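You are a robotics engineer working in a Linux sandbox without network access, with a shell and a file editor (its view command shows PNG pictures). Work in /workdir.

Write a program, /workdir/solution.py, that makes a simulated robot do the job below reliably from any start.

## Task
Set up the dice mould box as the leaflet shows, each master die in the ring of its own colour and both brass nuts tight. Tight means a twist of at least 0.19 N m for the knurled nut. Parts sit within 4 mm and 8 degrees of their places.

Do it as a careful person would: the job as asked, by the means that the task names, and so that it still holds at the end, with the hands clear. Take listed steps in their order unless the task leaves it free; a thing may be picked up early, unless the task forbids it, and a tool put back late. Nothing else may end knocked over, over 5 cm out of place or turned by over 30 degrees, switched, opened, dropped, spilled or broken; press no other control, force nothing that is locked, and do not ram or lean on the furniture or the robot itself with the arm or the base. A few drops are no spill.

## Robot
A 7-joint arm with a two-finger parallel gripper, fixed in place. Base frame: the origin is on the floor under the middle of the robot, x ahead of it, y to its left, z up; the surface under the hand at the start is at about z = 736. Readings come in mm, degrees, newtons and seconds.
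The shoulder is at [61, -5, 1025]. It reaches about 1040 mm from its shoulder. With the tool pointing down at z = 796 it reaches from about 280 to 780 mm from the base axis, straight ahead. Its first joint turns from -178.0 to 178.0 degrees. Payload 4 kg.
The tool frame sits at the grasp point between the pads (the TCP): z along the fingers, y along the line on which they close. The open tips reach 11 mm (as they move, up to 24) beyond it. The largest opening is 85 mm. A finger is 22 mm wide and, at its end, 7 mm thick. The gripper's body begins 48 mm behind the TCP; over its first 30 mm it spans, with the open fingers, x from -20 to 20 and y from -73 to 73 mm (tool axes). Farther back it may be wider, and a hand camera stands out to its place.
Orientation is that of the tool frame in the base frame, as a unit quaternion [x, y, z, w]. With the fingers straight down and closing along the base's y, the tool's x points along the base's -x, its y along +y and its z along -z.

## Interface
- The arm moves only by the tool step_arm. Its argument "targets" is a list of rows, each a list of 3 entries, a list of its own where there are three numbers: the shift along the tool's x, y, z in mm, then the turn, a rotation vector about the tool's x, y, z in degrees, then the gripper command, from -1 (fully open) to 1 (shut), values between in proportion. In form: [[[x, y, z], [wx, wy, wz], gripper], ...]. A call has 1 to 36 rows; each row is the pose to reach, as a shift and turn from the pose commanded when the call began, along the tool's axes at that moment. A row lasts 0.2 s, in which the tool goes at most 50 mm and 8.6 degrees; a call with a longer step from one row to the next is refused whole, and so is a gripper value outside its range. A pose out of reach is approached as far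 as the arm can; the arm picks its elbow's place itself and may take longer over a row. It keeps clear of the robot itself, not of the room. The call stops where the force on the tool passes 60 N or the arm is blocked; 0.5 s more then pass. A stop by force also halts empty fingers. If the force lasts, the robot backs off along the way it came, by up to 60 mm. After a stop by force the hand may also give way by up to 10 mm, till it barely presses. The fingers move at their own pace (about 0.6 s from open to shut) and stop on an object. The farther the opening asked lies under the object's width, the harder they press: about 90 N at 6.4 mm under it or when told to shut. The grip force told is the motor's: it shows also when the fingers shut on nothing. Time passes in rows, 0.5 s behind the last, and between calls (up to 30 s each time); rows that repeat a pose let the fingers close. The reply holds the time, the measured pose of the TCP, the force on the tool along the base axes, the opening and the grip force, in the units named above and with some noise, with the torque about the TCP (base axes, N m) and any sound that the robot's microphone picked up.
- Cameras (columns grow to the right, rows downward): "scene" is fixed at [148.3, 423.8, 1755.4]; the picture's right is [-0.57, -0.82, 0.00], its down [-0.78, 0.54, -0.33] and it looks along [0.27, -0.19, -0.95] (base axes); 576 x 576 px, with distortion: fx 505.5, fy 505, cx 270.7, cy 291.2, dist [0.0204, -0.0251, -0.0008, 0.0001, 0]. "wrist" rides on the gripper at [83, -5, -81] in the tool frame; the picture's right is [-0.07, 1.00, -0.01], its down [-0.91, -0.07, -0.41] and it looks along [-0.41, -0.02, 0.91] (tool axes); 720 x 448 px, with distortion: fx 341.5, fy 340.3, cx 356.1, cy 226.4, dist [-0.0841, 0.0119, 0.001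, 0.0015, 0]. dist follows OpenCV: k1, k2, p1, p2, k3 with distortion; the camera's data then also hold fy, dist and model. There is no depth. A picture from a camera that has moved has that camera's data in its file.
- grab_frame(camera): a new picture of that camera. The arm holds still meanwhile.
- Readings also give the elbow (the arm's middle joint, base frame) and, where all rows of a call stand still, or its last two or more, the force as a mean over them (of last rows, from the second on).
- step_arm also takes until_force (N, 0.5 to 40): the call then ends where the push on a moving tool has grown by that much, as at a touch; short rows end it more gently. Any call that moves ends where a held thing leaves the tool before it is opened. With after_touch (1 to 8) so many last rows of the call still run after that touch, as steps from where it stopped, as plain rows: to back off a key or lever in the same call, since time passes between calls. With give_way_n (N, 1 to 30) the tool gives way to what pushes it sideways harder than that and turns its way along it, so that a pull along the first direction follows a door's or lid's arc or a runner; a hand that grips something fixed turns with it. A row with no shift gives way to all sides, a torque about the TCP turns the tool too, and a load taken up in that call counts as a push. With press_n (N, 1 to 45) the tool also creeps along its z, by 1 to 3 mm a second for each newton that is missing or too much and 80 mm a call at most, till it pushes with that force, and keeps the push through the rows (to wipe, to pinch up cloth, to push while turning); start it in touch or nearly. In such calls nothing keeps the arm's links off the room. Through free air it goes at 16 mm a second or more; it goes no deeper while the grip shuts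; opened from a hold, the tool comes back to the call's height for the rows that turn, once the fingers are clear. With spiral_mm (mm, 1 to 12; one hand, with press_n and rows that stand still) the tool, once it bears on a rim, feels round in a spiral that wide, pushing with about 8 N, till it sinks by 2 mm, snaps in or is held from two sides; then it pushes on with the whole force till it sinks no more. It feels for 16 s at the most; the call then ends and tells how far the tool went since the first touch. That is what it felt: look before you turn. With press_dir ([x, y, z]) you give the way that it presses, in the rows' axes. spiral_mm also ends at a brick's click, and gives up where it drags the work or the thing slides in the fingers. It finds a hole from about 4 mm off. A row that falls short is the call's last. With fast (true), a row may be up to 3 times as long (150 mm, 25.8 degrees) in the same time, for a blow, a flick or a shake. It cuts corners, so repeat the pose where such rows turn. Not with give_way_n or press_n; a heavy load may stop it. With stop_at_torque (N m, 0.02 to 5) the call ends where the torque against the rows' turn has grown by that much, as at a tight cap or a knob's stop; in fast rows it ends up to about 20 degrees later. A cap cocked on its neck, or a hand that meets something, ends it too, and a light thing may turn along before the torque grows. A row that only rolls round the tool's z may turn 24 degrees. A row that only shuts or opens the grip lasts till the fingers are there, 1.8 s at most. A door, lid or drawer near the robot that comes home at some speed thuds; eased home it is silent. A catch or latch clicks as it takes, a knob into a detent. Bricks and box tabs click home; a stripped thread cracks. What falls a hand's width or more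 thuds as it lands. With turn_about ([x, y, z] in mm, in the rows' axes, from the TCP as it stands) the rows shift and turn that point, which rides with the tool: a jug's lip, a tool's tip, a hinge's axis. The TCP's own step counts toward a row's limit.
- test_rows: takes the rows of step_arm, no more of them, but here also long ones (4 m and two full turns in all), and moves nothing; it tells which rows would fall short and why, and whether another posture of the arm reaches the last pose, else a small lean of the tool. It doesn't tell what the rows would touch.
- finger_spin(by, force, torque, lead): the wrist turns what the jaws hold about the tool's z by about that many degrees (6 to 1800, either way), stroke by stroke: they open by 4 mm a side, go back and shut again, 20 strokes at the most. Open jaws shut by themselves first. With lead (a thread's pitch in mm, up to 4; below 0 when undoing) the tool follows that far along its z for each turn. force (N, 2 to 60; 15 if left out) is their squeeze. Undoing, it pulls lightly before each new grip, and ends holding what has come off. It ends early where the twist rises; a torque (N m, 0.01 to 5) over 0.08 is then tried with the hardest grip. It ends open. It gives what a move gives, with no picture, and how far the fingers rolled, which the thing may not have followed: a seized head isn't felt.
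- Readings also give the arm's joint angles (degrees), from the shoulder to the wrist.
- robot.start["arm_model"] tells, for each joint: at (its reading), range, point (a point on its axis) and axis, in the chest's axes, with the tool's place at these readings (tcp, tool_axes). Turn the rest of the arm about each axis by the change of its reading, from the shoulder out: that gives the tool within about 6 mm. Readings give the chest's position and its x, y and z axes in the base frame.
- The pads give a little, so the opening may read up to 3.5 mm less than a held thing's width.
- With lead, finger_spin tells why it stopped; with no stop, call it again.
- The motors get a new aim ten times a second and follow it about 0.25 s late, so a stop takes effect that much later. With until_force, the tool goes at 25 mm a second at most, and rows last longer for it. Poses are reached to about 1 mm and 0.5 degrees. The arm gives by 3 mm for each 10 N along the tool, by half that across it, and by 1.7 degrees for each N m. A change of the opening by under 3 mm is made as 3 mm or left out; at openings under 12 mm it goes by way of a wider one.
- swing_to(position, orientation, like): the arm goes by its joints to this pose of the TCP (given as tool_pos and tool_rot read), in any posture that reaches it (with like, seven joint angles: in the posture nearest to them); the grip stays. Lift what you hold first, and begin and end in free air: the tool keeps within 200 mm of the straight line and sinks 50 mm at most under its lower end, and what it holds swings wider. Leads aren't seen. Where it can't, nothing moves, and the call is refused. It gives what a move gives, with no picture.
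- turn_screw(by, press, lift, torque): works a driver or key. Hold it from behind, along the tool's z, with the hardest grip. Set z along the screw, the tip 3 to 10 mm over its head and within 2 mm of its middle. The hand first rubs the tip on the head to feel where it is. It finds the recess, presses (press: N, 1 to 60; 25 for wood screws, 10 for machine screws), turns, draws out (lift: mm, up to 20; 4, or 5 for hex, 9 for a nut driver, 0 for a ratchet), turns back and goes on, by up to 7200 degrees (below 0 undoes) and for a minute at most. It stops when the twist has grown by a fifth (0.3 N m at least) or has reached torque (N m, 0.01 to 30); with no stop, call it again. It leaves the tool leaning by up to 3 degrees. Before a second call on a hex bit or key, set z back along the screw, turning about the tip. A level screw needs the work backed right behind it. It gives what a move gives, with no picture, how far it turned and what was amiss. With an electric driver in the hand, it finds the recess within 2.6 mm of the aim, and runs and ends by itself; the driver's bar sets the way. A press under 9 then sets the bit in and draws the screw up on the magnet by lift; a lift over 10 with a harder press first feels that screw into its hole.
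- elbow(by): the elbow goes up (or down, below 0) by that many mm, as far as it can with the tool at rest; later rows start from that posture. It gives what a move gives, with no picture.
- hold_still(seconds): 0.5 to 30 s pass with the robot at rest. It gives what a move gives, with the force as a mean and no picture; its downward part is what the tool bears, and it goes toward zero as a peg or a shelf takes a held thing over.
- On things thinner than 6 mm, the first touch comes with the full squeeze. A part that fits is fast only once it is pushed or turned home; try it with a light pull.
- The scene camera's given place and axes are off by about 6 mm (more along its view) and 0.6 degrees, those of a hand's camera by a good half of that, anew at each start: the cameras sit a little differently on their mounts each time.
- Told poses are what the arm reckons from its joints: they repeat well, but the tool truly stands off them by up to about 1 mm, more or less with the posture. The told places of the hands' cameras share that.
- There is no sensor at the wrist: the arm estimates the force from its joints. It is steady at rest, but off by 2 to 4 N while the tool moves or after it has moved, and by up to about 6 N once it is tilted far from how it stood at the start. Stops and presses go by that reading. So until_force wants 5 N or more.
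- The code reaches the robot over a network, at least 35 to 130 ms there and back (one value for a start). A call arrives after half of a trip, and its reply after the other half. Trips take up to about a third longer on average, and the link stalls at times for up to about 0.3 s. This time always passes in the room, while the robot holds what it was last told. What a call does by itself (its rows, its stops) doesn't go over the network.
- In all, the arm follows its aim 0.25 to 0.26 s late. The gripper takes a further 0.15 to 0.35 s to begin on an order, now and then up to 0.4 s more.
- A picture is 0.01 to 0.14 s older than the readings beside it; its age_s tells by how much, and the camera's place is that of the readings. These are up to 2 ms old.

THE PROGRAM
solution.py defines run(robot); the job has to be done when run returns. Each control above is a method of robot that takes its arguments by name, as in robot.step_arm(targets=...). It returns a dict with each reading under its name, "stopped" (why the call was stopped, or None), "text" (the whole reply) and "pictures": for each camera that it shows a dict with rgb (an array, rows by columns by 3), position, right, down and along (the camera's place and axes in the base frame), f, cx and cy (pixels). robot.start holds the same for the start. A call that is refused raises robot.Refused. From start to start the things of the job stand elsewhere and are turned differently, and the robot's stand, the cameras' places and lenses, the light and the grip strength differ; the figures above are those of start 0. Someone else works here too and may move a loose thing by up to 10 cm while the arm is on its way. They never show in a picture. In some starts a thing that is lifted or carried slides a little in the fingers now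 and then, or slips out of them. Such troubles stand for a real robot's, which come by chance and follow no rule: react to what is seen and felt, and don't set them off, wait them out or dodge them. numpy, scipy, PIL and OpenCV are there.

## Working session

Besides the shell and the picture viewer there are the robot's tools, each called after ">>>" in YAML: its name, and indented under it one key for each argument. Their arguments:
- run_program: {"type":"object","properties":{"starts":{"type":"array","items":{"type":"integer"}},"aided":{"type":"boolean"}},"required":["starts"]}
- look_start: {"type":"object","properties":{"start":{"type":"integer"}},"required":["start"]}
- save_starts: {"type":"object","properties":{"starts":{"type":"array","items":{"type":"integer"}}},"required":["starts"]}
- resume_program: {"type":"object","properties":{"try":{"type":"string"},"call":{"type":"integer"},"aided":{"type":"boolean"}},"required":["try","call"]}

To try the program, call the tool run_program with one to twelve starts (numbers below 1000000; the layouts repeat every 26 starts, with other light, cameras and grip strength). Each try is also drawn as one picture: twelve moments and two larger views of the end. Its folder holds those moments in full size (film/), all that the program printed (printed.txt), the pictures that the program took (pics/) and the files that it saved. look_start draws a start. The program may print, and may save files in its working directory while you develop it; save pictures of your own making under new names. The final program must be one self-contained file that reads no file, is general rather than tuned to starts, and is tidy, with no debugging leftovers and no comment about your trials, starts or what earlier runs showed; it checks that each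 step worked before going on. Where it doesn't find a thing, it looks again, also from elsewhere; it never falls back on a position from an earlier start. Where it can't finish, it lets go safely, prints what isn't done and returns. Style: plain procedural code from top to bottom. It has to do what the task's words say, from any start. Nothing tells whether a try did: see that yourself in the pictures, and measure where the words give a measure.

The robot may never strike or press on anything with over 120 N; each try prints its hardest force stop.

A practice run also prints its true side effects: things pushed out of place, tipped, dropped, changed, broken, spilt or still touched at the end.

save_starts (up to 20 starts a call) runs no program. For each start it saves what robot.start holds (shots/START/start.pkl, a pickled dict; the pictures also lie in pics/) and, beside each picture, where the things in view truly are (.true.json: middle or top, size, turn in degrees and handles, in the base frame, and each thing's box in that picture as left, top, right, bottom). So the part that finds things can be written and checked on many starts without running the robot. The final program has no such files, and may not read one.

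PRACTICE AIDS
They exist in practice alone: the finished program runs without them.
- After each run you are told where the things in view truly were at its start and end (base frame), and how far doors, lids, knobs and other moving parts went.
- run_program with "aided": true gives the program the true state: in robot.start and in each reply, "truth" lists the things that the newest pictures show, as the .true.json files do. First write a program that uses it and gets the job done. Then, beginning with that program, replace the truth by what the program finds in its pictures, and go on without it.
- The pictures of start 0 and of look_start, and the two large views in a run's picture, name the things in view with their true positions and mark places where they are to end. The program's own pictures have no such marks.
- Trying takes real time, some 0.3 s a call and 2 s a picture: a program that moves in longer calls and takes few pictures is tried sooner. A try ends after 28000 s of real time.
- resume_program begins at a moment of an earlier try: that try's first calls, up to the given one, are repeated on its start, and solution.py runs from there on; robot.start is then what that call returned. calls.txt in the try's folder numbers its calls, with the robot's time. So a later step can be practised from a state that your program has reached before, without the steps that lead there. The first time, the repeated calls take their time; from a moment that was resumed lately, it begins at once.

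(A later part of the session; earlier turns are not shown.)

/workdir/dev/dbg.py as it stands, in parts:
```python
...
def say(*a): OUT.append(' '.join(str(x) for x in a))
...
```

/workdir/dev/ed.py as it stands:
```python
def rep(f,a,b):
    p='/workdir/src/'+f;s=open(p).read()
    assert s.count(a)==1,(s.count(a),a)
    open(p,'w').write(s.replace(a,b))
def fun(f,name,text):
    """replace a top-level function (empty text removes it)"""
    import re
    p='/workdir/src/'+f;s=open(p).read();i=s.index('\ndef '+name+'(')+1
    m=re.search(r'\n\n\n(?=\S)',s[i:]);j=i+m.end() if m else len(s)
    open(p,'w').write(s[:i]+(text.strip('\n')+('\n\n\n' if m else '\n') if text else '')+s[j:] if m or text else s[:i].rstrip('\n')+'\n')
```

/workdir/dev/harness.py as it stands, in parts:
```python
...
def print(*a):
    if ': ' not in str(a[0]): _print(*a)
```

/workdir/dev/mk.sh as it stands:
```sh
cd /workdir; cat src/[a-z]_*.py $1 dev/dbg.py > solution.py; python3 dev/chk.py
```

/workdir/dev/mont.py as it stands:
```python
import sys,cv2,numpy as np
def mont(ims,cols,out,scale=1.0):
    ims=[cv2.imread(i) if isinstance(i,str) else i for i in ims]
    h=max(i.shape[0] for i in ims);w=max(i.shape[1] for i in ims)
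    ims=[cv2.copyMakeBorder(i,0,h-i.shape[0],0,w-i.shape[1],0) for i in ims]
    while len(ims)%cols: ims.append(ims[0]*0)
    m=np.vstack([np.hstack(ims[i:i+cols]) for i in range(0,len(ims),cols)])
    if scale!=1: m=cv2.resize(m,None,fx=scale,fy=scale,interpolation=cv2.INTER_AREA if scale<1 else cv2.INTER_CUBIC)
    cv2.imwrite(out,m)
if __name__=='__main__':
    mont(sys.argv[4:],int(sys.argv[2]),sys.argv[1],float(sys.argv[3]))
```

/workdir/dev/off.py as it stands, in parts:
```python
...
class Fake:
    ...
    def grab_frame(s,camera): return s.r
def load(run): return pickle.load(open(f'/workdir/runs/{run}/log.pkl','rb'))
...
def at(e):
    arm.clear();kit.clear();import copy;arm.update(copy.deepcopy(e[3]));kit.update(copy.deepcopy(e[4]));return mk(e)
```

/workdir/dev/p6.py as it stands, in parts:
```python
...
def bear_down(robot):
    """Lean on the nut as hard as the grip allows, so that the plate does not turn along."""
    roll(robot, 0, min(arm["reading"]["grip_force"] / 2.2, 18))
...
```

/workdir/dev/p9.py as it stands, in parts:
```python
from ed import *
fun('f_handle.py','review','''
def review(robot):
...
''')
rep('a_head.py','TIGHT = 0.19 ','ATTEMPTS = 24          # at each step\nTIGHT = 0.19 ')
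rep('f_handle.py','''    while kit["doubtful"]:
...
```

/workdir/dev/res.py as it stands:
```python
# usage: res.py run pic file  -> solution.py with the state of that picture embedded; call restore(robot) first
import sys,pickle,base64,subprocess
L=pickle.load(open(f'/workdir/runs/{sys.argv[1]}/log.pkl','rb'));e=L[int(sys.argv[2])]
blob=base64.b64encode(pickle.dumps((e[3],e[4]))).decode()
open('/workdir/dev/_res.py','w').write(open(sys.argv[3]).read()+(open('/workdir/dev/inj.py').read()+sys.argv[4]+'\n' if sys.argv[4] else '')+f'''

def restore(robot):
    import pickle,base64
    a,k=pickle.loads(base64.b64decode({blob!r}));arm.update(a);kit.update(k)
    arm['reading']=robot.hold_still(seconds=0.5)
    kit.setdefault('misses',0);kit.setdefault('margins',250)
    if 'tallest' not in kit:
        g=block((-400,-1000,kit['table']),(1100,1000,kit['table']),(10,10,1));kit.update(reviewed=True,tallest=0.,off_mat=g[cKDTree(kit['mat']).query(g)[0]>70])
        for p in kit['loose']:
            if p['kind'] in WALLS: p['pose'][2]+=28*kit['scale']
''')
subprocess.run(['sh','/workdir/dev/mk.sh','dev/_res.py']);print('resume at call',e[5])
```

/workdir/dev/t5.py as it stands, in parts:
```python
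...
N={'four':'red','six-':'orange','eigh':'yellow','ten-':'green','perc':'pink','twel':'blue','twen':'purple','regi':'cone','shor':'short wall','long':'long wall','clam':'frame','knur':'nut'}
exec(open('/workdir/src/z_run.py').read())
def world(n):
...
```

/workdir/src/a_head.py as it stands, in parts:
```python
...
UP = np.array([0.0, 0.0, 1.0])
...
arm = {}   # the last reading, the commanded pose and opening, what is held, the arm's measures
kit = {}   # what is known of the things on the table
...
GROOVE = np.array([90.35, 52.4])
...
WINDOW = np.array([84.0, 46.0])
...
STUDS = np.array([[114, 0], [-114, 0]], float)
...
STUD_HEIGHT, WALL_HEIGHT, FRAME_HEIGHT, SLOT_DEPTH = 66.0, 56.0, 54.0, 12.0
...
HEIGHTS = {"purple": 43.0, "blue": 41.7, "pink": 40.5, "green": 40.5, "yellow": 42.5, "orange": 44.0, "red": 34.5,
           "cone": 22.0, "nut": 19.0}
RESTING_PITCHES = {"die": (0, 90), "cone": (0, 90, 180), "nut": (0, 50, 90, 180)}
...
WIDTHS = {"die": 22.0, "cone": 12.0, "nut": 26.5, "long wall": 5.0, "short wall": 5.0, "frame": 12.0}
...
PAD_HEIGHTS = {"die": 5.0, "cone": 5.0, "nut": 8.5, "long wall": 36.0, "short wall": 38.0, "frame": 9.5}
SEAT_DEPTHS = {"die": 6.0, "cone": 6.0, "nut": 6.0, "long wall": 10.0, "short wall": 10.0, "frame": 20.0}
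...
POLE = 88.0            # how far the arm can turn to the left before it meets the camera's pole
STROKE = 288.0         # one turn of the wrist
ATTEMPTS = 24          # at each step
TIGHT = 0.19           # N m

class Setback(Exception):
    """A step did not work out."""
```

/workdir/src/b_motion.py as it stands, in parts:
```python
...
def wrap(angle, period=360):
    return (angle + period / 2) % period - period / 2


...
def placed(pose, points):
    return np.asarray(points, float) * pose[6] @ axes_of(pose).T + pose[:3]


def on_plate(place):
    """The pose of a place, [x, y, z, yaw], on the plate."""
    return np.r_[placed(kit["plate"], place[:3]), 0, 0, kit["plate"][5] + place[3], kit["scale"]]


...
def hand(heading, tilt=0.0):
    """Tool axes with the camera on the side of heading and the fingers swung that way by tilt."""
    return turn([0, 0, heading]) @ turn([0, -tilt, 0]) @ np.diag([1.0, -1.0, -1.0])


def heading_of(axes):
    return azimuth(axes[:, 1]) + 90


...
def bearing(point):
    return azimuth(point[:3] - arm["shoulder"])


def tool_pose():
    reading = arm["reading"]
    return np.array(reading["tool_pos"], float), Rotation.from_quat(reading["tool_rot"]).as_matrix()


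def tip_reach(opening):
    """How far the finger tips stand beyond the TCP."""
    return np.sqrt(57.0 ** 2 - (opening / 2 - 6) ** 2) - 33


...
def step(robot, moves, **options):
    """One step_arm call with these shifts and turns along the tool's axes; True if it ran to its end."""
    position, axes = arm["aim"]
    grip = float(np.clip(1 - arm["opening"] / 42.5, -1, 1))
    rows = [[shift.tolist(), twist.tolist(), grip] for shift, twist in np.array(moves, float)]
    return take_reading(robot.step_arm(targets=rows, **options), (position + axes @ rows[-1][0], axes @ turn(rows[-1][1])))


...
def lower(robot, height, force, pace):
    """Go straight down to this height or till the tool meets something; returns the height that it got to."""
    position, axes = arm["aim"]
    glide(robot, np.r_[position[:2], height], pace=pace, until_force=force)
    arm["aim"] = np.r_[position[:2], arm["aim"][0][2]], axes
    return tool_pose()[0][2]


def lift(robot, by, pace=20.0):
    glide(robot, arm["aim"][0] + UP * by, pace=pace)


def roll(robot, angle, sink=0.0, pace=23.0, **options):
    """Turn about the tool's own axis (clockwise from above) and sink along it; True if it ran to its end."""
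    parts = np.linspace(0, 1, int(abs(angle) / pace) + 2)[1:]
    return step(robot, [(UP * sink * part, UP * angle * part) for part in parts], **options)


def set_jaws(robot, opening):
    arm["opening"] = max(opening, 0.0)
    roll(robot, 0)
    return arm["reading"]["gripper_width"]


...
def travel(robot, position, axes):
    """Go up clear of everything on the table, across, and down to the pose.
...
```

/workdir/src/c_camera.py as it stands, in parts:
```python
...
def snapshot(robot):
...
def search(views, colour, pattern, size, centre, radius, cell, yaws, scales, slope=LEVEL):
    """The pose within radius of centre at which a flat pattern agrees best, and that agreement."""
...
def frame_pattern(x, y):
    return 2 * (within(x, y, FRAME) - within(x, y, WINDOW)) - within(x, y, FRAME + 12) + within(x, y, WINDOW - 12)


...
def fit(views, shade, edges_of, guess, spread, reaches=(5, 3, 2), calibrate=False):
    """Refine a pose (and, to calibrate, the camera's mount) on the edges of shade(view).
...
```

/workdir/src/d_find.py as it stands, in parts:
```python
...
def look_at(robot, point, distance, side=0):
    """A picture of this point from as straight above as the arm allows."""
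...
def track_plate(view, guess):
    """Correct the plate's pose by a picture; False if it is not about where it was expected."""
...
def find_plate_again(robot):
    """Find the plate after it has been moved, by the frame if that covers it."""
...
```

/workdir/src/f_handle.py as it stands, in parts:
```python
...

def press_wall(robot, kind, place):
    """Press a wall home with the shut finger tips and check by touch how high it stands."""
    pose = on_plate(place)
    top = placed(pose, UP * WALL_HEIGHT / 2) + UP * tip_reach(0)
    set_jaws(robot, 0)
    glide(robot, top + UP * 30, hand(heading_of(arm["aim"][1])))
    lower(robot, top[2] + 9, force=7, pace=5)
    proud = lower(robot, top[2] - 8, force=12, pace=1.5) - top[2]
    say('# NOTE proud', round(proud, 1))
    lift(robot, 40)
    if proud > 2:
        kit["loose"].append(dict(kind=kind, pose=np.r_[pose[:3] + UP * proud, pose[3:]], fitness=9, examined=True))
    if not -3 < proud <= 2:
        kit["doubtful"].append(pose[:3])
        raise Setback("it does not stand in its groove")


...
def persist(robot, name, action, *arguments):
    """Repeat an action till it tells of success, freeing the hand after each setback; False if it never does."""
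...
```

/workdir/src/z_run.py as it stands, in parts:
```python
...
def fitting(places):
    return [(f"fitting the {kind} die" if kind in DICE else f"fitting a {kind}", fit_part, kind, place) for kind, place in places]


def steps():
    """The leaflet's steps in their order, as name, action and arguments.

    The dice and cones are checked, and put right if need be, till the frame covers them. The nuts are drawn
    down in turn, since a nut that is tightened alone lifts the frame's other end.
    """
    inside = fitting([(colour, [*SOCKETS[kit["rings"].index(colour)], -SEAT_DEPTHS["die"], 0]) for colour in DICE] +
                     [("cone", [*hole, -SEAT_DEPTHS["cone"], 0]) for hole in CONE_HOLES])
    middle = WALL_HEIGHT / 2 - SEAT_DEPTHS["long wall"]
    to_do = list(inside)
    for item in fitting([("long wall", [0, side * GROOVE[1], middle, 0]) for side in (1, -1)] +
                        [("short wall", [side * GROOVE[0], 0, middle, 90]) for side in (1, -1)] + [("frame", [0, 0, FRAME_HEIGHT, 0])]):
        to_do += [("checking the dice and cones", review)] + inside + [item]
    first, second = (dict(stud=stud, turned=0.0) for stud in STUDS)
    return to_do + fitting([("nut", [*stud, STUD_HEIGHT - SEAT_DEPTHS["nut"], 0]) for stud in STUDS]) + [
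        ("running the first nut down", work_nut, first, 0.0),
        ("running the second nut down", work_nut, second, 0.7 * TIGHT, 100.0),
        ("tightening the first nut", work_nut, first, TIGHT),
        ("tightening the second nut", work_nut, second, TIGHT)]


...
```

```bash
cd /workdir; cat > src/g_nuts.py <<'E'


# ---------------------------------------------------------------- the nuts

def reach_nut(robot, stud):
    """Put the open fingers round the nut on a stud, with the wrist wound back; returns its gap to the frame, as felt."""
    if not track_plate(look_at(robot, on_plate([*1.1 * stud, 0, 0])[:3], 300), kit["plate"]):
        find_plate_again(robot)
    scale, top = kit["scale"], on_plate([*stud, STUD_HEIGHT - SEAT_DEPTHS["nut"] + HEIGHTS["nut"], 0])[:3]
    axes = hand(bearing(top) + STROKE / 2)
    frame = feel(robot, on_plate([np.sign(stud[0]) * GROOVE[0], WINDOW[1], FRAME_HEIGHT, 0])[:3], axes)
    foot = feel(robot, top, axes) - HEIGHTS["nut"] * scale
    say('# NOTE gap %.2f frame %.2f' % (foot - frame, frame - on_plate([0, 0, FRAME_HEIGHT, 0])[2]))
    height = foot + PAD_HEIGHTS["nut"] * scale + tip_reach(WIDTHS["nut"])
    set_jaws(robot, WIDTHS["nut"] * scale + 11)
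    if lower(robot, height, force=9, pace=4) > height + 2:
        raise Setback("the fingers met something on their way to the nut")
    return foot - frame


def grip_nut(robot):
    width = set_jaws(robot, 0)
    if abs(width - WIDTHS["nut"] * kit["scale"]) > 4:
        raise Setback("the nut is not between the fingers")
    return width


def open_round_nut(robot):
    set_jaws(robot, WIDTHS["nut"] * kit["scale"] + 9)


def run_down(robot, stud):
    """Spin a nut most of its way down to the frame; True if it was there already."""
    gap = reach_nut(robot, stud)
    to_go = 360 / PITCH * (0.8 * gap - 0.2) if gap > 0.6 else 0
    for _ in range(12):
        if to_go > 5:
            grip_nut(robot)
            before, stroke = heading_of(arm["aim"][1]), min(to_go, STROKE)
            roll(robot, stroke, stroke * PITCH / 360, stop_at_torque=0.35)
            stroke = (before - heading_of(arm["aim"][1]) + 10) % 360 - 10
            to_go -= stroke
            say('# NOTE stroke %.0f' % stroke)
            open_round_nut(robot)
            roll(robot, -stroke)
    lift(robot, 55)
    return gap <= 0.6


def twist_after(robot, angle, **options):
    """Turn on by an angle, slowing toward its end, and read the twist."""
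    step(robot, [(UP * part * PITCH / 360, UP * part) for part in angle * np.array([0.6, 0.9, 1])], **options)
    return arm["reading"]["torque"][2]


def follow_plate(view, stud):
    """Bring the plate's pose up to date by a picture of the frame; returns how far it has swung round this stud."""
    pivot = on_plate([*stud, FRAME_HEIGHT, 0])
    pose, _ = search([view], frame_colour, lambda x, y: frame_pattern(x + stud[0], y), 120, pivot[:3], 3, 1.5,
                     pivot[5] + np.arange(-15, 3, 0.5), [kit["scale"]])
    kit["plate"][[0, 1, 5]] = *placed(pose, [*-stud, 0])[:2], pose[5]
    return wrap(pivot[5] - pose[5])


def tighten(robot, stud):
    """Turn a nut on in short steps, for one stroke at most; True once it has borne more than the twist that is asked.

    That is so when the mean of the last readings is over it by more than their noise, or when the nut's knurl forces
    the jaws apart. If the loose plate swings along, the hand bears down on it.
    """
    reach_nut(robot, stud)
    idle = [twist_after(robot, angle) for angle in (8, -8) * 10]
    noise = max(np.std(idle), 0.06)
    widths, twists, turned, swung, tight = [grip_nut(robot)], [0.0], 0.0, 0.0, False
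    while not tight and turned < STROKE - 10 and swung < 20:
        angle, press = (1, dict(press_n=arm["reading"]["grip_force"] / 5)) if swung > 1.8 else (3 if np.mean(twists[-2:]) > 0.12 else 9, {})
        twists.append(twist_after(robot, angle, **press) - np.mean(idle))
        widths.append(arm["reading"]["gripper_width"])
        turned += angle
        swung += follow_plate(snapshot(robot), stud)
        say('# twist %.0f %.2f %.1f %.1f' % (turned, twists[-1], widths[-1], swung))
        tight = widths[-1] > min(widths) + 0.7 or any(np.mean(twists[-count:]) > TIGHT + 3 * noise * np.sqrt(2 / count + 1 / len(idle))
                                                      for count in range(3, len(twists)))
    say('# NOTE tight', tight, turned, swung, 'idle %.2f %.2f' % (np.mean(idle), np.std(idle)), np.array(twists[-6:]), widths[-1] - min(widths))
    if tight:
        roll(robot, 6)
    open_round_nut(robot)
    lift(robot, 55)
    if swung >= 20 and not tight:
        raise Setback("the plate turns along with the nut")
    return tight
E
cd dev; python3 - <<'E'
from ed import *
rep('a_head.py','STROKE = 288.0         # one turn of the wrist\n','STROKE = 288.0         # one turn of the wrist\nPITCH = 1.0            # of the studs\n')
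fun('f_handle.py','press_wall','''def feel(robot, point, axes):
    """Press on a surface at about this point with the shut finger tips; returns its height."""
    position = point + UP * tip_reach(0)
    set_jaws(robot, 0)
    travel(robot, position + UP * 30, axes)
    lower(robot, position[2] + 9, force=7, pace=5)
    height = lower(robot, position[2] - 12, force=12, pace=1.5) - tip_reach(0)
    lift(robot, 20)
    return height


def press_wall(robot, kind, place):
    """Press a wall home and check by touch how high it stands."""
    pose = on_plate(place)
    top = placed(pose, UP * WALL_HEIGHT / 2)
    proud = feel(robot, top, hand(heading_of(arm["aim"][1]))) - top[2]
    say('# NOTE proud', round(proud, 1))
    lift(robot, 20)
    if proud > 2:
        kit["loose"].append(dict(kind=kind, pose=np.r_[pose[:3] + UP * proud, pose[3:]], fitness=9, examined=True))
    if not -3 < proud <= 2:
        kit["doubtful"].append(pose[:3])
        raise Setback("it does not stand in its groove")
''')
rep('z_run.py','''    first, second = (dict(stud=stud, turned=0.0) for stud in STUDS)
    return to_do + fitting([("nut", [*stud, STUD_HEIGHT - SEAT_DEPTHS["nut"], 0]) for stud in STUDS]) + [
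        ("running the first nut down", work_nut, first, 0.0),
        ("running the second nut down", work_nut, second, 0.7 * TIGHT, 100.0),
        ("tightening the first nut", work_nut, first, TIGHT),
        ("tightening the second nut", work_nut, second, TIGHT)]
''','''    to_do += fitting([("nut", [*stud, STUD_HEIGHT - SEAT_DEPTHS["nut"], 0]) for stud in STUDS])
    return to_do + [(name, action, stud) for name, action in (("running a nut down", run_down), ("tightening a nut", tighten)) for stud in STUDS]
''')
rep('z_run.py','''The nuts are drawn
    down in turn, since a nut that is tightened alone lifts the frame's other end.''','''Both nuts are run
    down before either is tightened, since a nut that is tightened alone lifts the frame's other end.''')
E
cat > x14.py <<'E'
def run(robot):
    restore(robot);S=steps()[-4:]
    for s in S+S[-2:]:
        persist(robot,*s);robot.n+=1;say('# NOTE yaw',robot.r.grab_frame(camera='wrist')['truth'][0]['yaw'],kit['plate'][5].round(1))
ATTEMPTS=5
E
cat > nt.sh <<'E'
grep -hE '^# (twist|NOTE (gap|stroke|tight|yaw)|SETBACK)' /workdir/runs/$1/trace.txt | sed -E 's/# twist //; s/# NOTE (gap|tight)/\n\1/; s/# NOTE //;s/([0-9]\.[0-9]{2})[0-9]+/\1/g' | tr '\n' '|' | sed 's/||/\n/g' | cut -c1-${2:-700}; echo
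E
cd ..; grep -A4 'running the first' runs/035_start*/trace.txt | grep PIC
```

```text
runs/035_start104/trace.txt-239 PIC 47 work_nut/reach_nut/look_at
runs/035_start201/trace.txt-269 PIC 53 work_nut/reach_nut/look_at
runs/035_start204/trace.txt-214 PIC 42 work_nut/reach_nut/look_at
```

```bash
cd /workdir; python3 dev/res.py 035_start204 42 dev/x14.py ""
```

```text
resume at call 214
```

>>> resume_program:
  try: "runs/035_start204"
  call: 214
  aided: true

```text
start 204: the program ran to its end; ended at 1707 s after 1124 calls; force stops 0; side effects: none; picture: runs/038_start204/film.png
truly, at the start (base frame, mm): mould plate middle [202.0, -445.0, 789.0], turned 107.0 degrees; four-sided master die middle [632.0, -348.0, 766.0], turned -179.0 degrees; six-sided master die middle [602.0, -403.0, 771.0], turned -112.0 degrees; eight-sided master die middle [541.0, -238.0, 770.0], turned -114.0 degrees; ten-sided master die middle [647.0, -558.0, 769.0], turned -129.0 degrees; percentile master die middle [336.0, -428.0, 769.0], turned 130.0 degrees; twelve-sided master die middle [521.0, -325.0, 769.0], turned -174.0 degrees; twenty-sided master die middle [565.0, -509.0, 770.0], turned 178.0 degrees; register cone middle [452.0, -436.0, 760.0], turned 158.0 degrees; register cone middle [334.0, -564.0, 760.0], turned -29.0 degrees; register cone middle [412.0, -459.0, 760.0], turned 0.0 degrees; register cone middle [369.0, -384.0, 760.0], turned -51.0 degrees; short mould wall middle [58.0, -662.0, 780.0], turned -141.0 degrees; short mould wall middle [82.0, -693.0, 780.0], turned -141.0 degrees; long mould wall middle [107.0, -723.0, 780.0], turned -141.0 degrees; long mould wall middle [131.0, -754.0, 780.0], turned -141.0 degrees
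truly, at the end (base frame, mm): mould plate middle [147.0, -459.0, 789.0], turned 53.0 degrees; four-sided master die middle [632.0, -348.0, 766.0], turned -179.0 degrees; six-sided master die middle [602.0, -403.0, 771.0], turned -112.0 degrees; eight-sided master die middle [541.0, -238.0, 770.0], turned -114.0 degrees; ten-sided master die middle [647.0, -558.0, 769.0], turned -129.0 degrees; percentile master die middle [336.0, -428.0, 769.0], turned 130.0 degrees; twelve-sided master die middle [521.0, -325.0, 769.0], turned -174.0 degrees; twenty-sided master die middle [565.0, -509.0, 770.0], turned 178.0 degrees; register cone middle [452.0, -436.0, 760.0], turned 158.0 degrees; register cone middle [334.0, -564.0, 760.0], turned -29.0 degrees; register cone middle [412.0, -459.0, 760.0], turned 0.0 degrees; register cone middle [369.0, -384.0, 760.0], turned -51.0 degrees; short mould wall middle [97.0, -527.0, 783.0], turned -37.0 degrees; short mould wall middle [197.0, -392.0, 783.0], turned -37.0 degrees; long mould wall middle [108.0, -430.0, 783.0], turned -127.0 degrees; clamp frame middle [146.0, -460.0, 819.0], turned -127.0 degrees
tightening a nut: the plate turns along with the nut
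tightening a nut: the plate turns along with the nut
tightening a nut: the plate turns along with the nut
tightening a nut: the plate turns along with the nut
tightening a nut: the plate turns along with the nut
real 1875
```

```bash
cd /workdir; sh dev/nt.sh 038_start204 1100
```

```text
|gap 4.31 frame -0.12|stroke 288|stroke 288|stroke 288|stroke 288|stroke 16|yaw 107.0 106.8
gap 4.51 frame -0.42|stroke 288|stroke 288|stroke 288|stroke 288|stroke 74|yaw 106.0 106.7
gap 1.31 frame -0.32|9 -0.02 24.4 -0.5|18 -0.03 24.4 0.5|27 -0.06 24.4 1.0|36 -0.07 24.4 1.0|45 -0.10 24.4 0.0|54 -0.09 24.4 -2.5|63 -0.01 24.4 -2.0|72 -0.02 24.4 -1.0|81 -0.02 24.4 1.0|90 -0.02 24.4 2.0|91 -0.03 24.4 1.0|100 0.10 24.4 1.0|109 0.00 24.4 -0.5|118 0.04 24.4 0.0|127 0.06 23.9 -2.0|136 0.09 23.9 -2.0|145 0.00 23.7 -2.0|154 -0.07 23.7 -2.0|163 -0.02 23.7 0.0|172 -0.01 23.7 1.5|181 0.05 23.7 1.5|190 -0.01 23.7 2.5|191 -0.02 23.7 3.5|192 -0.08 23.7 3.5|193 -0.05 23.7 3.5|194 -0.04 23.7 1.5|203 -0.05 23.7 1.0|212 0.02 23.7 0.0|221 0.09 23.7 0.0|230 0.01 23.7 0.0|239 0.01 23.7 0.5|248 0.00 23.7 0.5|257 0.02 23.7 -0.5|266 -0.05 23.7 -0.5|275 -0.06 23.7 0.0|284 0.06 23.7 0.0
tight False 284.0 0.0 idle -0.01 0.06 [ 0.01  0.    0.02 -0.05 -0.06  0.06] 0.0
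gap 0.61 frame -0.22|9 0.09 24.8 -0.0|18 0.03 24.8 1.0|27 0.03 24.8 1.0|36 0.01 24.8 1.0|45 -0.07 24.8 -0.0|54 0.04 24.8 -2.0|63 0.12 24.8 -2.0|72 0.03 24.8 -0.5|81 0.10 24.8 1.0|90 0.10 24.8 1.0|99 -0.04 24.8 -0.5|108 -0.05 24.8 -0.5|117 -0.05 24.8 -0.0|126 -0.08 24.8 0.5|135 0.01 24.8 -0.0|144 0.02 24.8 0.5|153 0.00 24.8 0.5|162 0.02 24.8 0.5|171 -0.07 24.8 1.0|180 -0.05 24.8 2.0|181 -0.05 24.8 2.0|182 -0.05 24.8 2.0|183 -0.09 24.8 2.0|184 -0.04 24.8 2.0|185 -0.02 24.8 2.5|186 0.00 24.8 2.5|187 0.05 24.8 2.5|188 0.01 24.8 2.5|189 0.01 24.8 2.5|190 0.04 24.8 2.5|191 0.03 24.8 2.5|192 0.05 24.8 3.0|193 0.01 24.8 3.0|194 0.01 24.8 1.0|203 0.03 24.8 1.0|212 0.07 24.8 -0.5|221 0.03 24.8 -0.0|230 0.02 24.8 1.0|239 0.00 24.8 1.0|248 -0.04 24.8 -0.5|257 0.01 24.8 -0.5|266 -0.03 24.8 -0.5|275 0.03 24.8 -0.5|284 0.10 24.8 -0.0
tight False 284.0 -5.68e-14 idle -0.05 0.08 [ 0.   -0.04  0.01 -0.03  0.03  0.1 ] 0.0
gap -0.29 frame -0.12|9 0.02 25.2 0.0|18 0.02 25.2 0.5|27 0.02 25.2 3.0|28 0.03 25.2 2.0|29 0.03 25.2 2.0|30 0.03 25.2 1.0|39 0.15 25.2 1.5|48 0.20 25.2 7.0|49 0.28 25.2 7.0|50 0.16 25.2 6.5|51 0.23 25.2 7.0|52 0.05 25.2 7.0|53 0.26 25.2 8.0|54 0.11 25.2 8.0|55 0.30 25.2 8.0|56 0.22 25.2 8.0|57 0.30 25.2 8.0|58 0.24 25.2 6.5|59 0.12 25.2 4.5|60 0.08 25.2 3.0|61 0.20 25.2 3.0|62 0.14 25.2 3.0|63 0.31 25.2 3.0|64 0.26 25.2 3.5|65 0.24 25.2 4.0|66 0.10 25.2 4.0|67 0.35 25.2 4.0|68 0.25 25.2 4.0|69 0.30 25.2 6.0|70 0.28 25.2 7.0|71 0.27 25.2 7.0|72 0.09 25.2 7.0|73 0.15 25.2 10.0|74 0.26 25.2 10.0|75 0.31 25.2 10.0|76 0.26 25.2 10.0|77 0.19 25.2 10.5|78 0.15 25.2 10.5|79 0.16 25.2 10.5|80 0.21 25.2 11.5|81 0.08 25.2 13.0|82 0.15 25.2 11.5|83 0.26 25.2 13.5|84 0.19 25.2 14.0|85 0.35 25.2 14.0|86 0.21 25.2 14.0|87 0.14 25.2 14.5|88 0.12 25.2 16.5|89 0.24 25.2 16.5|90 -0.06 25.2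 16.5|91 0.07 25.2 16.5|92 0.10 25.2 16.5|93 0.24 25.2 16.5|94 0.26 25.2 16.5|95 0.29 25.2 16.5|96 0.23 25.2 16.5|97 0.42 25.2 17.5|98 0.35 25.2 17.0|99 0.35 25.2 18.5|100 0.25 25.2 18.5|101 0.17 25.2 18.5|102 0.41 2
tight True 102.0 19.0 idle -0.05 0.07 [0.42 0.35 0.35 0.25 0.17 0.41] 0.0|yaw 81.0 87.2
gap 0.61 frame 0.58|9 0.11 24.8 1.0|18 -0.02 24.8 0.5|27 -0.04 24.8 1.0|36 -0.04 24.8 -1.5|45 0.01 24.8 -0.5|54 0.10 24.8 -0.0|63 0.10 24.8 2.0|64 0.05 24.8 1.5|73 0.02 24.8 3.5|74 0.03 24.8 3.5|75 0.01 24.8 3.5|76 0.05 24.8 17.5|77 0.03 24.8 17.5|78 0.04 24.8 17.5|79 0.06 24.8 17.5|80 0.08 24.8 17.5|81 0.09 24.8 17.5|82 0.08 24.8 17.5|83 0.10 24.8 22.0
tight False 83.0 21.99 idle -0.07 0.06 [0.04 0.06 0.08 0.09 0.08 0.1 ] 0.0|# SETBACK tightening a nut the plate turns along with the nut
gap 0.21 frame 0.68|9 0.09 25.2 1.5|18 0.14 25.2 0.0|27 0.07 25.2 0.5|36 0.01 25.2 -0.5|45 0.02 25.2 0.0|54 0.11 25.2 0.0|63 0.13 25.2 1.0|72 0.10 25.2 3.5|73 0.07 25.2 3.5|74 0.06 25.2 3.5|75 0.07 25.2 3.5|76 0.06 25.2 17.5|77 0.06 25.2 17.5|78 0.05 25.2 17.5|79 0.04 25.2 17.5|80 0.04 25.2 17.5|81 0.07 25.2 17.5|82 0.10 25.2 17.5|83 0.11 25.2 22.0
tight False 83.0 22.0 idle -0.06 0.04 [0.05 0.04 0.04 0.07 0.1  0.11] 0.0|# SETBACK tightening a nut the plate turns along with the nut
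gap -0.19 frame 0.58|9 0.19 25.2 1.0|18 0.10 25.2 0.0|21 0.06 25.2 0.0|30 0.09 25.2 -1.0|39 0.04 25.2 -0.5|48 0.12 25.2 0.0|57 0.06 25.2 1.0|66 0.08 25.2 2.5|67 -0.00 25.2 2.5|68 -0.06 25.2 3.0|69 0.02 25.2 3.0|70 0.01 25.2 3.0|71 0.04 25.2 3.0|72 0.02 25.2 3.0|73 0.01 25.2 3.0|74 -0.03 25.2 4.0|75 0.01 25.2 17.5|76 -0.06 25.2 17.5|77 -0.05 25.2 17.5|78 -0.05 25.2 17.5|79 0.03 25.2 17.5|80 0.05 25.2 17.5|81 0.06 25.2 17.5|82 0.09 25.2 17.5|83 0.04 25.2 17.5|84 0.06 25.2 24.0
tight False 84.0 24.00 idle -0.06 0.05 [0.03 0.05 0.06 0.09 0.04 0.06] 0.0|# SETBACK tightening a nut the plate turns along with the nut
gap -0.09 frame 0.48|9 0.15 24.8 1.0|18 0.06 24.8 -0.5|27 0.23 24.8 0.0|30 0.02 24.8 0.5|33 -0.01 24.8 -1.0|42 0.16 24.8 0.0|51 0.07 24.8 0.5|60 -0.07 24.8 1.5|69 0.16 24.8 3.0|70 0.14 24.8 3.0|71 0.08 24.8 3.0|72 0.10 24.8 4.0|73 0.11 24.8 4.0|74 0.17 24.8 3.5|75 0.16 24.8 3.5|76 0.14 24.8 17.5|77 0.17 24.8 17.5|78 0.07 24.8 17.5|79 0.09 24.8 17.5|80 0.13 24.8 17.5|81 -0.01 24.8 17.5|82 0.07 24.8 17.5|83 0.08 24.8 17.5|84 0.12 24.8 17.5|85 -0.02 24.8 25.0
tight False 85.0 25.0 idle -0.03 0.06 [ 0.13 -0.01  0.07  0.08  0.12 -0.02] 0.0|# SETBACK tightening a nut the plate turns along with the nut
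gap -0.09 frame 0.18|9 0.03 23.7 1.0|18 0.06 23.7 -0.5|27 0.15 23.7 0.5|36 -0.01 23.7 -0.5|45 0.12 23.7 0.0|54 0.05 23.7 0.0|63 0.14 23.7 2.5|64 0.16 23.7 2.5|65 0.20 23.7 4.0|66 0.28 23.7 4.0|67 0.25 23.7 4.0|68 0.09 23.7 4.0|69 0.15 23.7 4.0|70 0.24 23.7 4.0|71 0.09 23.7 4.5|72 0.24 23.7 4.5|73 0.18 23.7 5.0|74 0.17 23.7 5.0|75 0.13 23.2 4.5|76 0.17 23.2 4.0|77 0.02 23.2 4.0|78 0.29 23.2 18.5|79 0.17 23.2 21.5
tight False 79.0 21.5 idle -0.04 0.08 [0.17 0.13 0.17 0.02 0.29 0.17] 0.0|# SETBACK tightening a nut the plate turns along with the nut|yaw 79.0 58.9
gap 0.21 frame -0.52|9 0.11 23.7 9.0|10 0.40 23.7 10.5|11 0.45 23.7 11.0|12 0.41 23.7 12.0
tight True 12.0 12.0 idle -0.02 0.05 [0.   0.11 0.4  0.45 0.41] 0.0|yaw 61.0 67.5
gap -0.09 frame 0.18|9 0.05 23.7 2.5|10 0.01 23.7 2.5|11 -0.01 23.7 2.5|12 -0.03 23.7 2.0|13 0.15 23.7 1.5|22 0.04 23.2 2.0|23 -0.06 23.2 1.5|32 0.15 23.2 0.5|41 0.10 23.2 0.0|44 -0.03 23.2 0.0|53 0.06 23.2 -1.5|62 0.20 23.2 0.5|65 0.10 23.2 0.5|68 0.09 23.2 0.0|77 0.02 23.2 2.0|78 -0.24 23.2 3.5|79 -0.07 23.2 3.5|80 0.06 23.2 3.0|81 -0.22 23.2 3.5|82 0.21 23.2 4.0|83 0.15 23.2 4.5|84 0.26 23.2 4.5|85 -0.12 23.2 4.5|86 0.14 23.2 4.5|87 0.02 23.2 4.5|88 -0.20 23.2 5.0|89 0.06 23.2 5.0|90 0.24 23.2 5.0|91 0.25 23.2 5.0|92 -0.13 23.2 5.0|93 0.15 23.2 5.0|94 -0.14 23.2 5.0|95 0.20 23.2 5.0|96 -0.08 23.2 4.0|97 0.13 23.2 1.5|106 -0.05 23.2 -0.5|115 0.12 23.2 -3.0|124 0.19 23.2 -3.0|127 0.17 23.2 -5.5|130 0.16 23.2 -3.0|133 -0.12 23.2 -3.0|142 0.03 23.2 -3.0|151 0.50 23.2 3.5|152 0.27 23.7 3.0|153 0.43 23.7 4.0
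tight True 153.0 4.0 idle -0.01 0.07 [ 0.16 -0.12  0.03  0.5   0.27  0.43] 0.5|yaw 53.0 56.6|
```

```bash
cd /workdir; grep -h -o -i -E '(sound|crack|click).*' runs/03[5-8]*/trace.txt | sort | uniq -c; cd dev; cat > n10.py <<'E'
from off import *
def swing_seen(view, stud):
    pivot = on_plate([*stud, FRAME_HEIGHT, 0])
    pose, _ = search([view], frame_colour, lambda x, y: frame_pattern(x + stud[0], y), 200, np.r_[tool_pose()[0][:2], pivot[2]], 0, 1.5,
                     pivot[5] + np.arange(-30, 4), [kit["scale"]])
    return wrap(pivot[5] - pose[5])
L=load('038_start204');out=[];k=0
for e in L:
    v=at(e)
    if e[0]!='tighten':
        if out: print(*out);out=[]
        P=None;continue
    if P is None: P=kit['plate'].copy()
    kit['plate']=P;k+=1
    stud=min(STUDS,key=lambda s:np.linalg.norm(on_plate([*s,0,0])[:2]-tool_pose()[0][:2]))
    if k%2: out.append(int(round(swing_seen(v,stud))))
print(*out)
E
python3 n10.py
```

```text
-1 -1 -1 -2 -1 -2 -2 -2 1 1 2 2 2 0 0 0 0 0
-1 -1 -1 -2 -1 -1 -3 -2 1 2 3 3 3 3 2 2 2 1 1 1 0 0
0 1 0 1 7 7 7 7 7 8 8 8 9 9 9 10 11 11 11 12 13 13 13 15 15 15 16 16 17 18 19
2 3 3 3 2 2 2 3 3 2
2 3 3 3 3 3 3 3 3
2 2 3 3 3 3 3 3 3 3 3 3 3
2 3 3 3 3 3 3 3 3 3 3 3 3
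2 3 3 4 4 4 4 4 4 3 4
5 8
2 2 2 1 2 2 2 2 2 2 2 2 2 2 2 2 2 2 0 0 1 5 7
```

```bash
cd /workdir/dev; cat > n10.py <<'E'
from off import *
def follow_plate(view, stud):
    pivot = on_plate([*stud, FRAME_HEIGHT, 0])
    pivots = [pivot - [0, 0, 0, 0, 0, angle, 0] for angle in range(0, 13, 3)]
    pose, share = max((fit([view], warmth, frame_edges, np.r_[placed(swung, [*-stud, 0]), swung[3:]], [2, 2, 0.3, 0, 0, 2, 0], (10, 6, 3, 2))
                       for swung in pivots), key=lambda result: result[1])
    if share > 0.4:
        kit["plate"][[0, 1, 5]] = pose[[0, 1, 5]]
    return share
L=load('038_start204');out=[];k=0;S=[];t=time.time()
for e in L:
    v=at(e)
    if e[0]!='tighten':
        if out: print(*out,'share',np.round(np.quantile(S,[0,.5]),2));out=[];S=[]
        P=None;continue
    if P is None: P=kit['plate'].copy();y=P[5]
    kit['plate']=P;k+=1
    stud=min(STUDS,key=lambda s:np.linalg.norm(on_plate([*s,0,0])[:2]-tool_pose()[0][:2]))
    S.append(follow_plate(v,stud))
    if k%2: out.append(round(y-P[5],1))
print(*out,(time.time()-t)/k)
E
python3 n10.py | sed 's/-0\.0/0/g; s/ 0\./ ./g; s/-0\./-./g'
```

```text
0 0 -.1 -.1 -.1 -.1 .4 -.1 -.1 .0 -.2 -.2 -.2 .3 .0 .0 .1 0 share [0.49 .56]
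-.2 -.1 -.2 -.1 0 0 -.1 -.2 .3 -.1 -.2 -.2 -.1 -.2 -.2 -.2 -.2 .3 0 -.1 -.1 -.2 share [0.44 .56]
0 .0 .1 1.1 6.5 6.8 7.1 7.3 7.4 7.5 7.9 8.3 8.6 9.2 9.8 10.5 10.9 11.3 11.7 12.3 12.8 13.2 13.7 14.2 15.2 15.6 16.5 17.1 17.6 18.2 18.8 share [0.46 .56]
-.4 -.4 -.4 -.1 .0 -.1 .1 -.3 -.2 -.2 share [0.51 .68]
-.3 -.4 -.2 -.1 .0 .2 -.1 -.1 -.2 share [0.53 .68]
-.4 -.5 -.4 -.3 -.2 .1 -.2 -.1 -.1 -.2 -.2 -.3 -.3 share [0.46 .68]
-.1 -.1 -.2 .1 .1 .1 .1 .1 .3 0 .0 .0 .0 share [0.53 .65]
-.2 -.1 .1 .9 .9 .9 .9 1.2 1.0 1.0 1.2 share [0.49 .61]
9.3 11.3 share [0.76 .77]
0.1 .1 -.2 -.4 -.4 -.6 -.3 -.6 -.6 -.5 -.5 -.5 -.5 -.7 -.7 -.7 -.6 -.7 -.7 -.5 -.4 1.0 2.3 .1320414724129655
```

```bash
cd /workdir/dev; python3 - <<'E'
from ed import *
rep('a_head.py','"cone": 22.0, "nut": 19.0}','"cone": 22.0, "nut": 18.7}')
rep('a_head.py','PITCH = 1.0            # of the studs\n','PITCH = 1.0            # of the studs\nFLATS = 25.7           # a nut reads narrower than this when the flats of its knurl lie on the pads\n')
fun('g_nuts.py','run_down','''def run_down(robot, stud):
    """Spin a nut most of its way down to the frame; True if it was there already."""
    gap = reach_nut(robot, stud)
    angle = 360 / PITCH * (0.85 * gap - 0.2) if gap > 0.5 else 0
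    strokes = int(np.ceil(angle / STROKE))
    for _ in range(strokes):
        grip_nut(robot)
        free = roll(robot, angle / strokes, angle / strokes * PITCH / 360, stop_at_torque=0.35)
        open_round_nut(robot)
        say('# NOTE stroke %.0f' % (angle / strokes), '' if free else 'STOP')
        if not free:
            break
        roll(robot, -angle / strokes)
    lift(robot, 55)
    return strokes == 0
''')
fun('g_nuts.py','follow_plate','''def follow_plate(view, stud):
    """Bring the plate's pose up to date, by a picture of the frame, after it may have swung round a stud."""
    pivots = [on_plate([*stud, FRAME_HEIGHT, -angle]) for angle in range(0, 13, 3)]
    pose, share = max((fit([view], warmth, frame_edges, np.r_[placed(pivot, [*-stud, 0]), pivot[3:]], [2, 2, 0.3, 0, 0, 2, 0], (10, 6, 3, 2))
                       for pivot in pivots), key=lambda result: result[1])
    if share > 0.35:
        kit["plate"][[0, 1, 5]] = pose[[0, 1, 5]]
    else: say('# NOTE yaw share %.2f' % share)  #DBG
''')
fun('g_nuts.py','tighten','''def tighten(robot, stud):
    """Turn a nut on in short steps, for one stroke at most; True once it has borne more than the twist that is asked.

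    That is so when the mean of the last readings is over it by more than their noise, or when the nut's knurl forces
    the jaws apart. The hand bears down meanwhile, so that the loose plate does not swing along too soon.
    """
    reach_nut(robot, stud)
    idle = [twist_after(robot, angle) for angle in (8, -8) * 10]
    noise, yaw, turned = max(np.std(idle), 0.06), kit["plate"][5], 0
    while grip_nut(robot) > FLATS * kit["scale"] and turned < 45:
        open_round_nut(robot)
        roll(robot, 9)
        turned += 9
    press = arm["reading"]["grip_force"] / 4.5
    bear_down(robot, press)
    widths, twists, swung, tight = [arm["reading"]["gripper_width"]], [0.0], 0.0, False
    while not tight and turned < STROKE - 10 and swung < 12:
        angle = 1 if swung > 1.5 else 3 if np.mean(twists[-2:]) > 0.12 else 8
        twists.append(twist_after(robot, angle, press_n=press) - np.mean(idle))
        widths.append(arm["reading"]["gripper_width"])
        follow_plate(snapshot(robot), stud)
        turned, swung = turned + angle, wrap(yaw - kit["plate"][5])
        doubt = (3 if swung < 6 else 1) * noise
        tight = widths[-1] > min(widths) + 0.7 or any(np.mean(twists[-count:]) > TIGHT + doubt * np.sqrt(2 / count + 1 / len(idle))
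                                                      for count in range(3, len(twists)))
        say('# twist %.0f %.2f' % (turned, twists[-1]), '%.0f' % swung if swung > 1 else '')
    say('# NOTE tight', tight, turned, swung, 'idle %.2f %.2f' % (np.mean(idle), np.std(idle)), 'press %.0f' % press, widths[0], min(widths), widths[-1])
    if tight and swung < 6:
        twist_after(robot, 5, press_n=press)
    bear_down(robot, 1)
    open_round_nut(robot)
    lift(robot, 55)
    return bool(tight)
''')
rep('g_nuts.py','def twist_after(','''def bear_down(robot, force):
    step(robot, np.zeros((8, 2, 3)), press_n=force)


def twist_after(''')
E
cat > x14.py <<'E'
def run(robot):
    restore(robot);S=steps()[-4:]
    for s in S+S[-2:]:
        persist(robot,*s);robot.n+=1;say('# NOTE yaw',robot.r.grab_frame(camera='wrist')['truth'][0]['yaw'])
ATTEMPTS=5
E
sed -i "s#| cut -c1-#| sed 's/ |/|/g; s/ 0\\\\././g; s/ -0\\\\./-./g' | cut -c1-#" nt.sh; cat nt.sh
cd ..; python3 dev/res.py 035_start204 42 dev/x14.py ""
```

```text
grep -hE '^# (twist|NOTE (gap|stroke|tight|yaw)|SETBACK)' /workdir/runs/$1/trace.txt | sed -E 's/# twist //; s/# NOTE (gap|tight)/\n\1/; s/# NOTE //;s/([0-9]\.[0-9]{2})[0-9]+/\1/g' | tr '\n' '|' | sed 's/||/\n/g' | sed 's/ |/|/g; s/ 0\././g; s/ -0\./-./g' | cut -c1-${2:-700}; echo
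resume at call 214
```

>>> resume_program:
  try: "runs/035_start204"
  call: 214
  aided: true

```text
start 204: the program ran to its end; ended at 1196 s after 477 calls; force stops 0; side effects: none; picture: runs/039_start204/film.png
truly, at the start (base frame, mm): mould plate middle [202.0, -445.0, 789.0], turned 107.0 degrees; four-sided master die middle [632.0, -348.0, 766.0], turned -179.0 degrees; six-sided master die middle [602.0, -403.0, 771.0], turned -112.0 degrees; eight-sided master die middle [541.0, -238.0, 770.0], turned -114.0 degrees; ten-sided master die middle [647.0, -558.0, 769.0], turned -129.0 degrees; percentile master die middle [336.0, -428.0, 769.0], turned 130.0 degrees; twelve-sided master die middle [521.0, -325.0, 769.0], turned -174.0 degrees; twenty-sided master die middle [565.0, -509.0, 770.0], turned 178.0 degrees; register cone middle [452.0, -436.0, 760.0], turned 158.0 degrees; register cone middle [334.0, -564.0, 760.0], turned -29.0 degrees; register cone middle [412.0, -459.0, 760.0], turned 0.0 degrees; register cone middle [369.0, -384.0, 760.0], turned -51.0 degrees; short mould wall middle [58.0, -662.0, 780.0], turned -141.0 degrees; short mould wall middle [82.0, -693.0, 780.0], turned -141.0 degrees; long mould wall middle [107.0, -723.0, 780.0], turned -141.0 degrees; long mould wall middle [131.0, -754.0, 780.0], turned -141.0 degrees
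truly, at the end (base frame, mm): mould plate middle [209.0, -451.0, 789.0], turned 75.0 degrees; four-sided master die middle [632.0, -348.0, 766.0], turned -179.0 degrees; six-sided master die middle [602.0, -403.0, 771.0], turned -112.0 degrees; eight-sided master die middle [541.0, -238.0, 770.0], turned -114.0 degrees; ten-sided master die middle [647.0, -558.0, 769.0], turned -129.0 degrees; percentile master die middle [336.0, -428.0, 769.0], turned 130.0 degrees; twelve-sided master die middle [521.0, -325.0, 769.0], turned -174.0 degrees; twenty-sided master die middle [565.0, -509.0, 770.0], turned 178.0 degrees; register cone middle [452.0, -436.0, 760.0], turned 158.0 degrees; register cone middle [334.0, -564.0, 760.0], turned -29.0 degrees; register cone middle [412.0, -459.0, 760.0], turned 0.0 degrees; register cone middle [369.0, -384.0, 760.0], turned -51.0 degrees; short mould wall middle [188.0, -532.0, 783.0], turned -14.0 degrees; long mould wall middle [256.0, -463.0, 783.0], turned -104.0 degrees; long mould wall middle [162.0, -439.0, 783.0], turned -104.0 degrees; clamp frame middle [209.0, -452.0, 818.0], turned -104.0 degrees
real 900
```

```bash
cd /workdir; sh dev/nt.sh 039_start204 600
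```

```text
|gap 4.88 frame-.42|stroke 285|stroke 285|stroke 285|stroke 285|stroke 285 
gap 1.08 frame-.32|stroke 260 
gap.08 frame-.12|yaw 106.0
gap 4.78 frame-.32|stroke 278|stroke 278|stroke 278|stroke 278|stroke 278 
gap 1.28 frame-.32|stroke 161|stroke 161 
gap.28 frame-.22|yaw 106.0
gap.28 frame-.22|35.06|43.13|51.00|59.14|67.16|70.30 1|73.35 2|74.29 2|75.42 3
tight True 75 2.62 idle-.05.06 press 19 23.9 23.2 23.2|yaw 99.0
gap.18 frame-.22|17.03|25-.06|33-.06|41.13|49-.10|57-.01|65.02|73.11|81.03|89.08|97.08|105.14|113.25|116.24|119.18|122.18|125.21|128-.08|136-.07|144.20|152-.04|160.11|168.14|171-.18|179.16|187.12|190.04|198.11|206.17|209.14|212.32 1|215.31 3|216.35 3|217.25 3|218.30 3|219.25 4|220.37 4|221.31 4|222.46 4
tight True 222 4.10 idle-.04.07 press 19 23.7 23.2 23.7|yaw 90.0
gap.38 frame-.32|8.32 5|9.13 5|10.46 6|11.34 6
tight True 11 6.32 idle-.08.07 press 19 23.7 23.2 23.2|yaw 83.0
gap.28 frame-.72|8.19 2|9.37 3|10.42 3|11.33 3
tight True 11 2.82 idle-.04.05 press 19 23.9 23.2 23.2|yaw 75.0|
```

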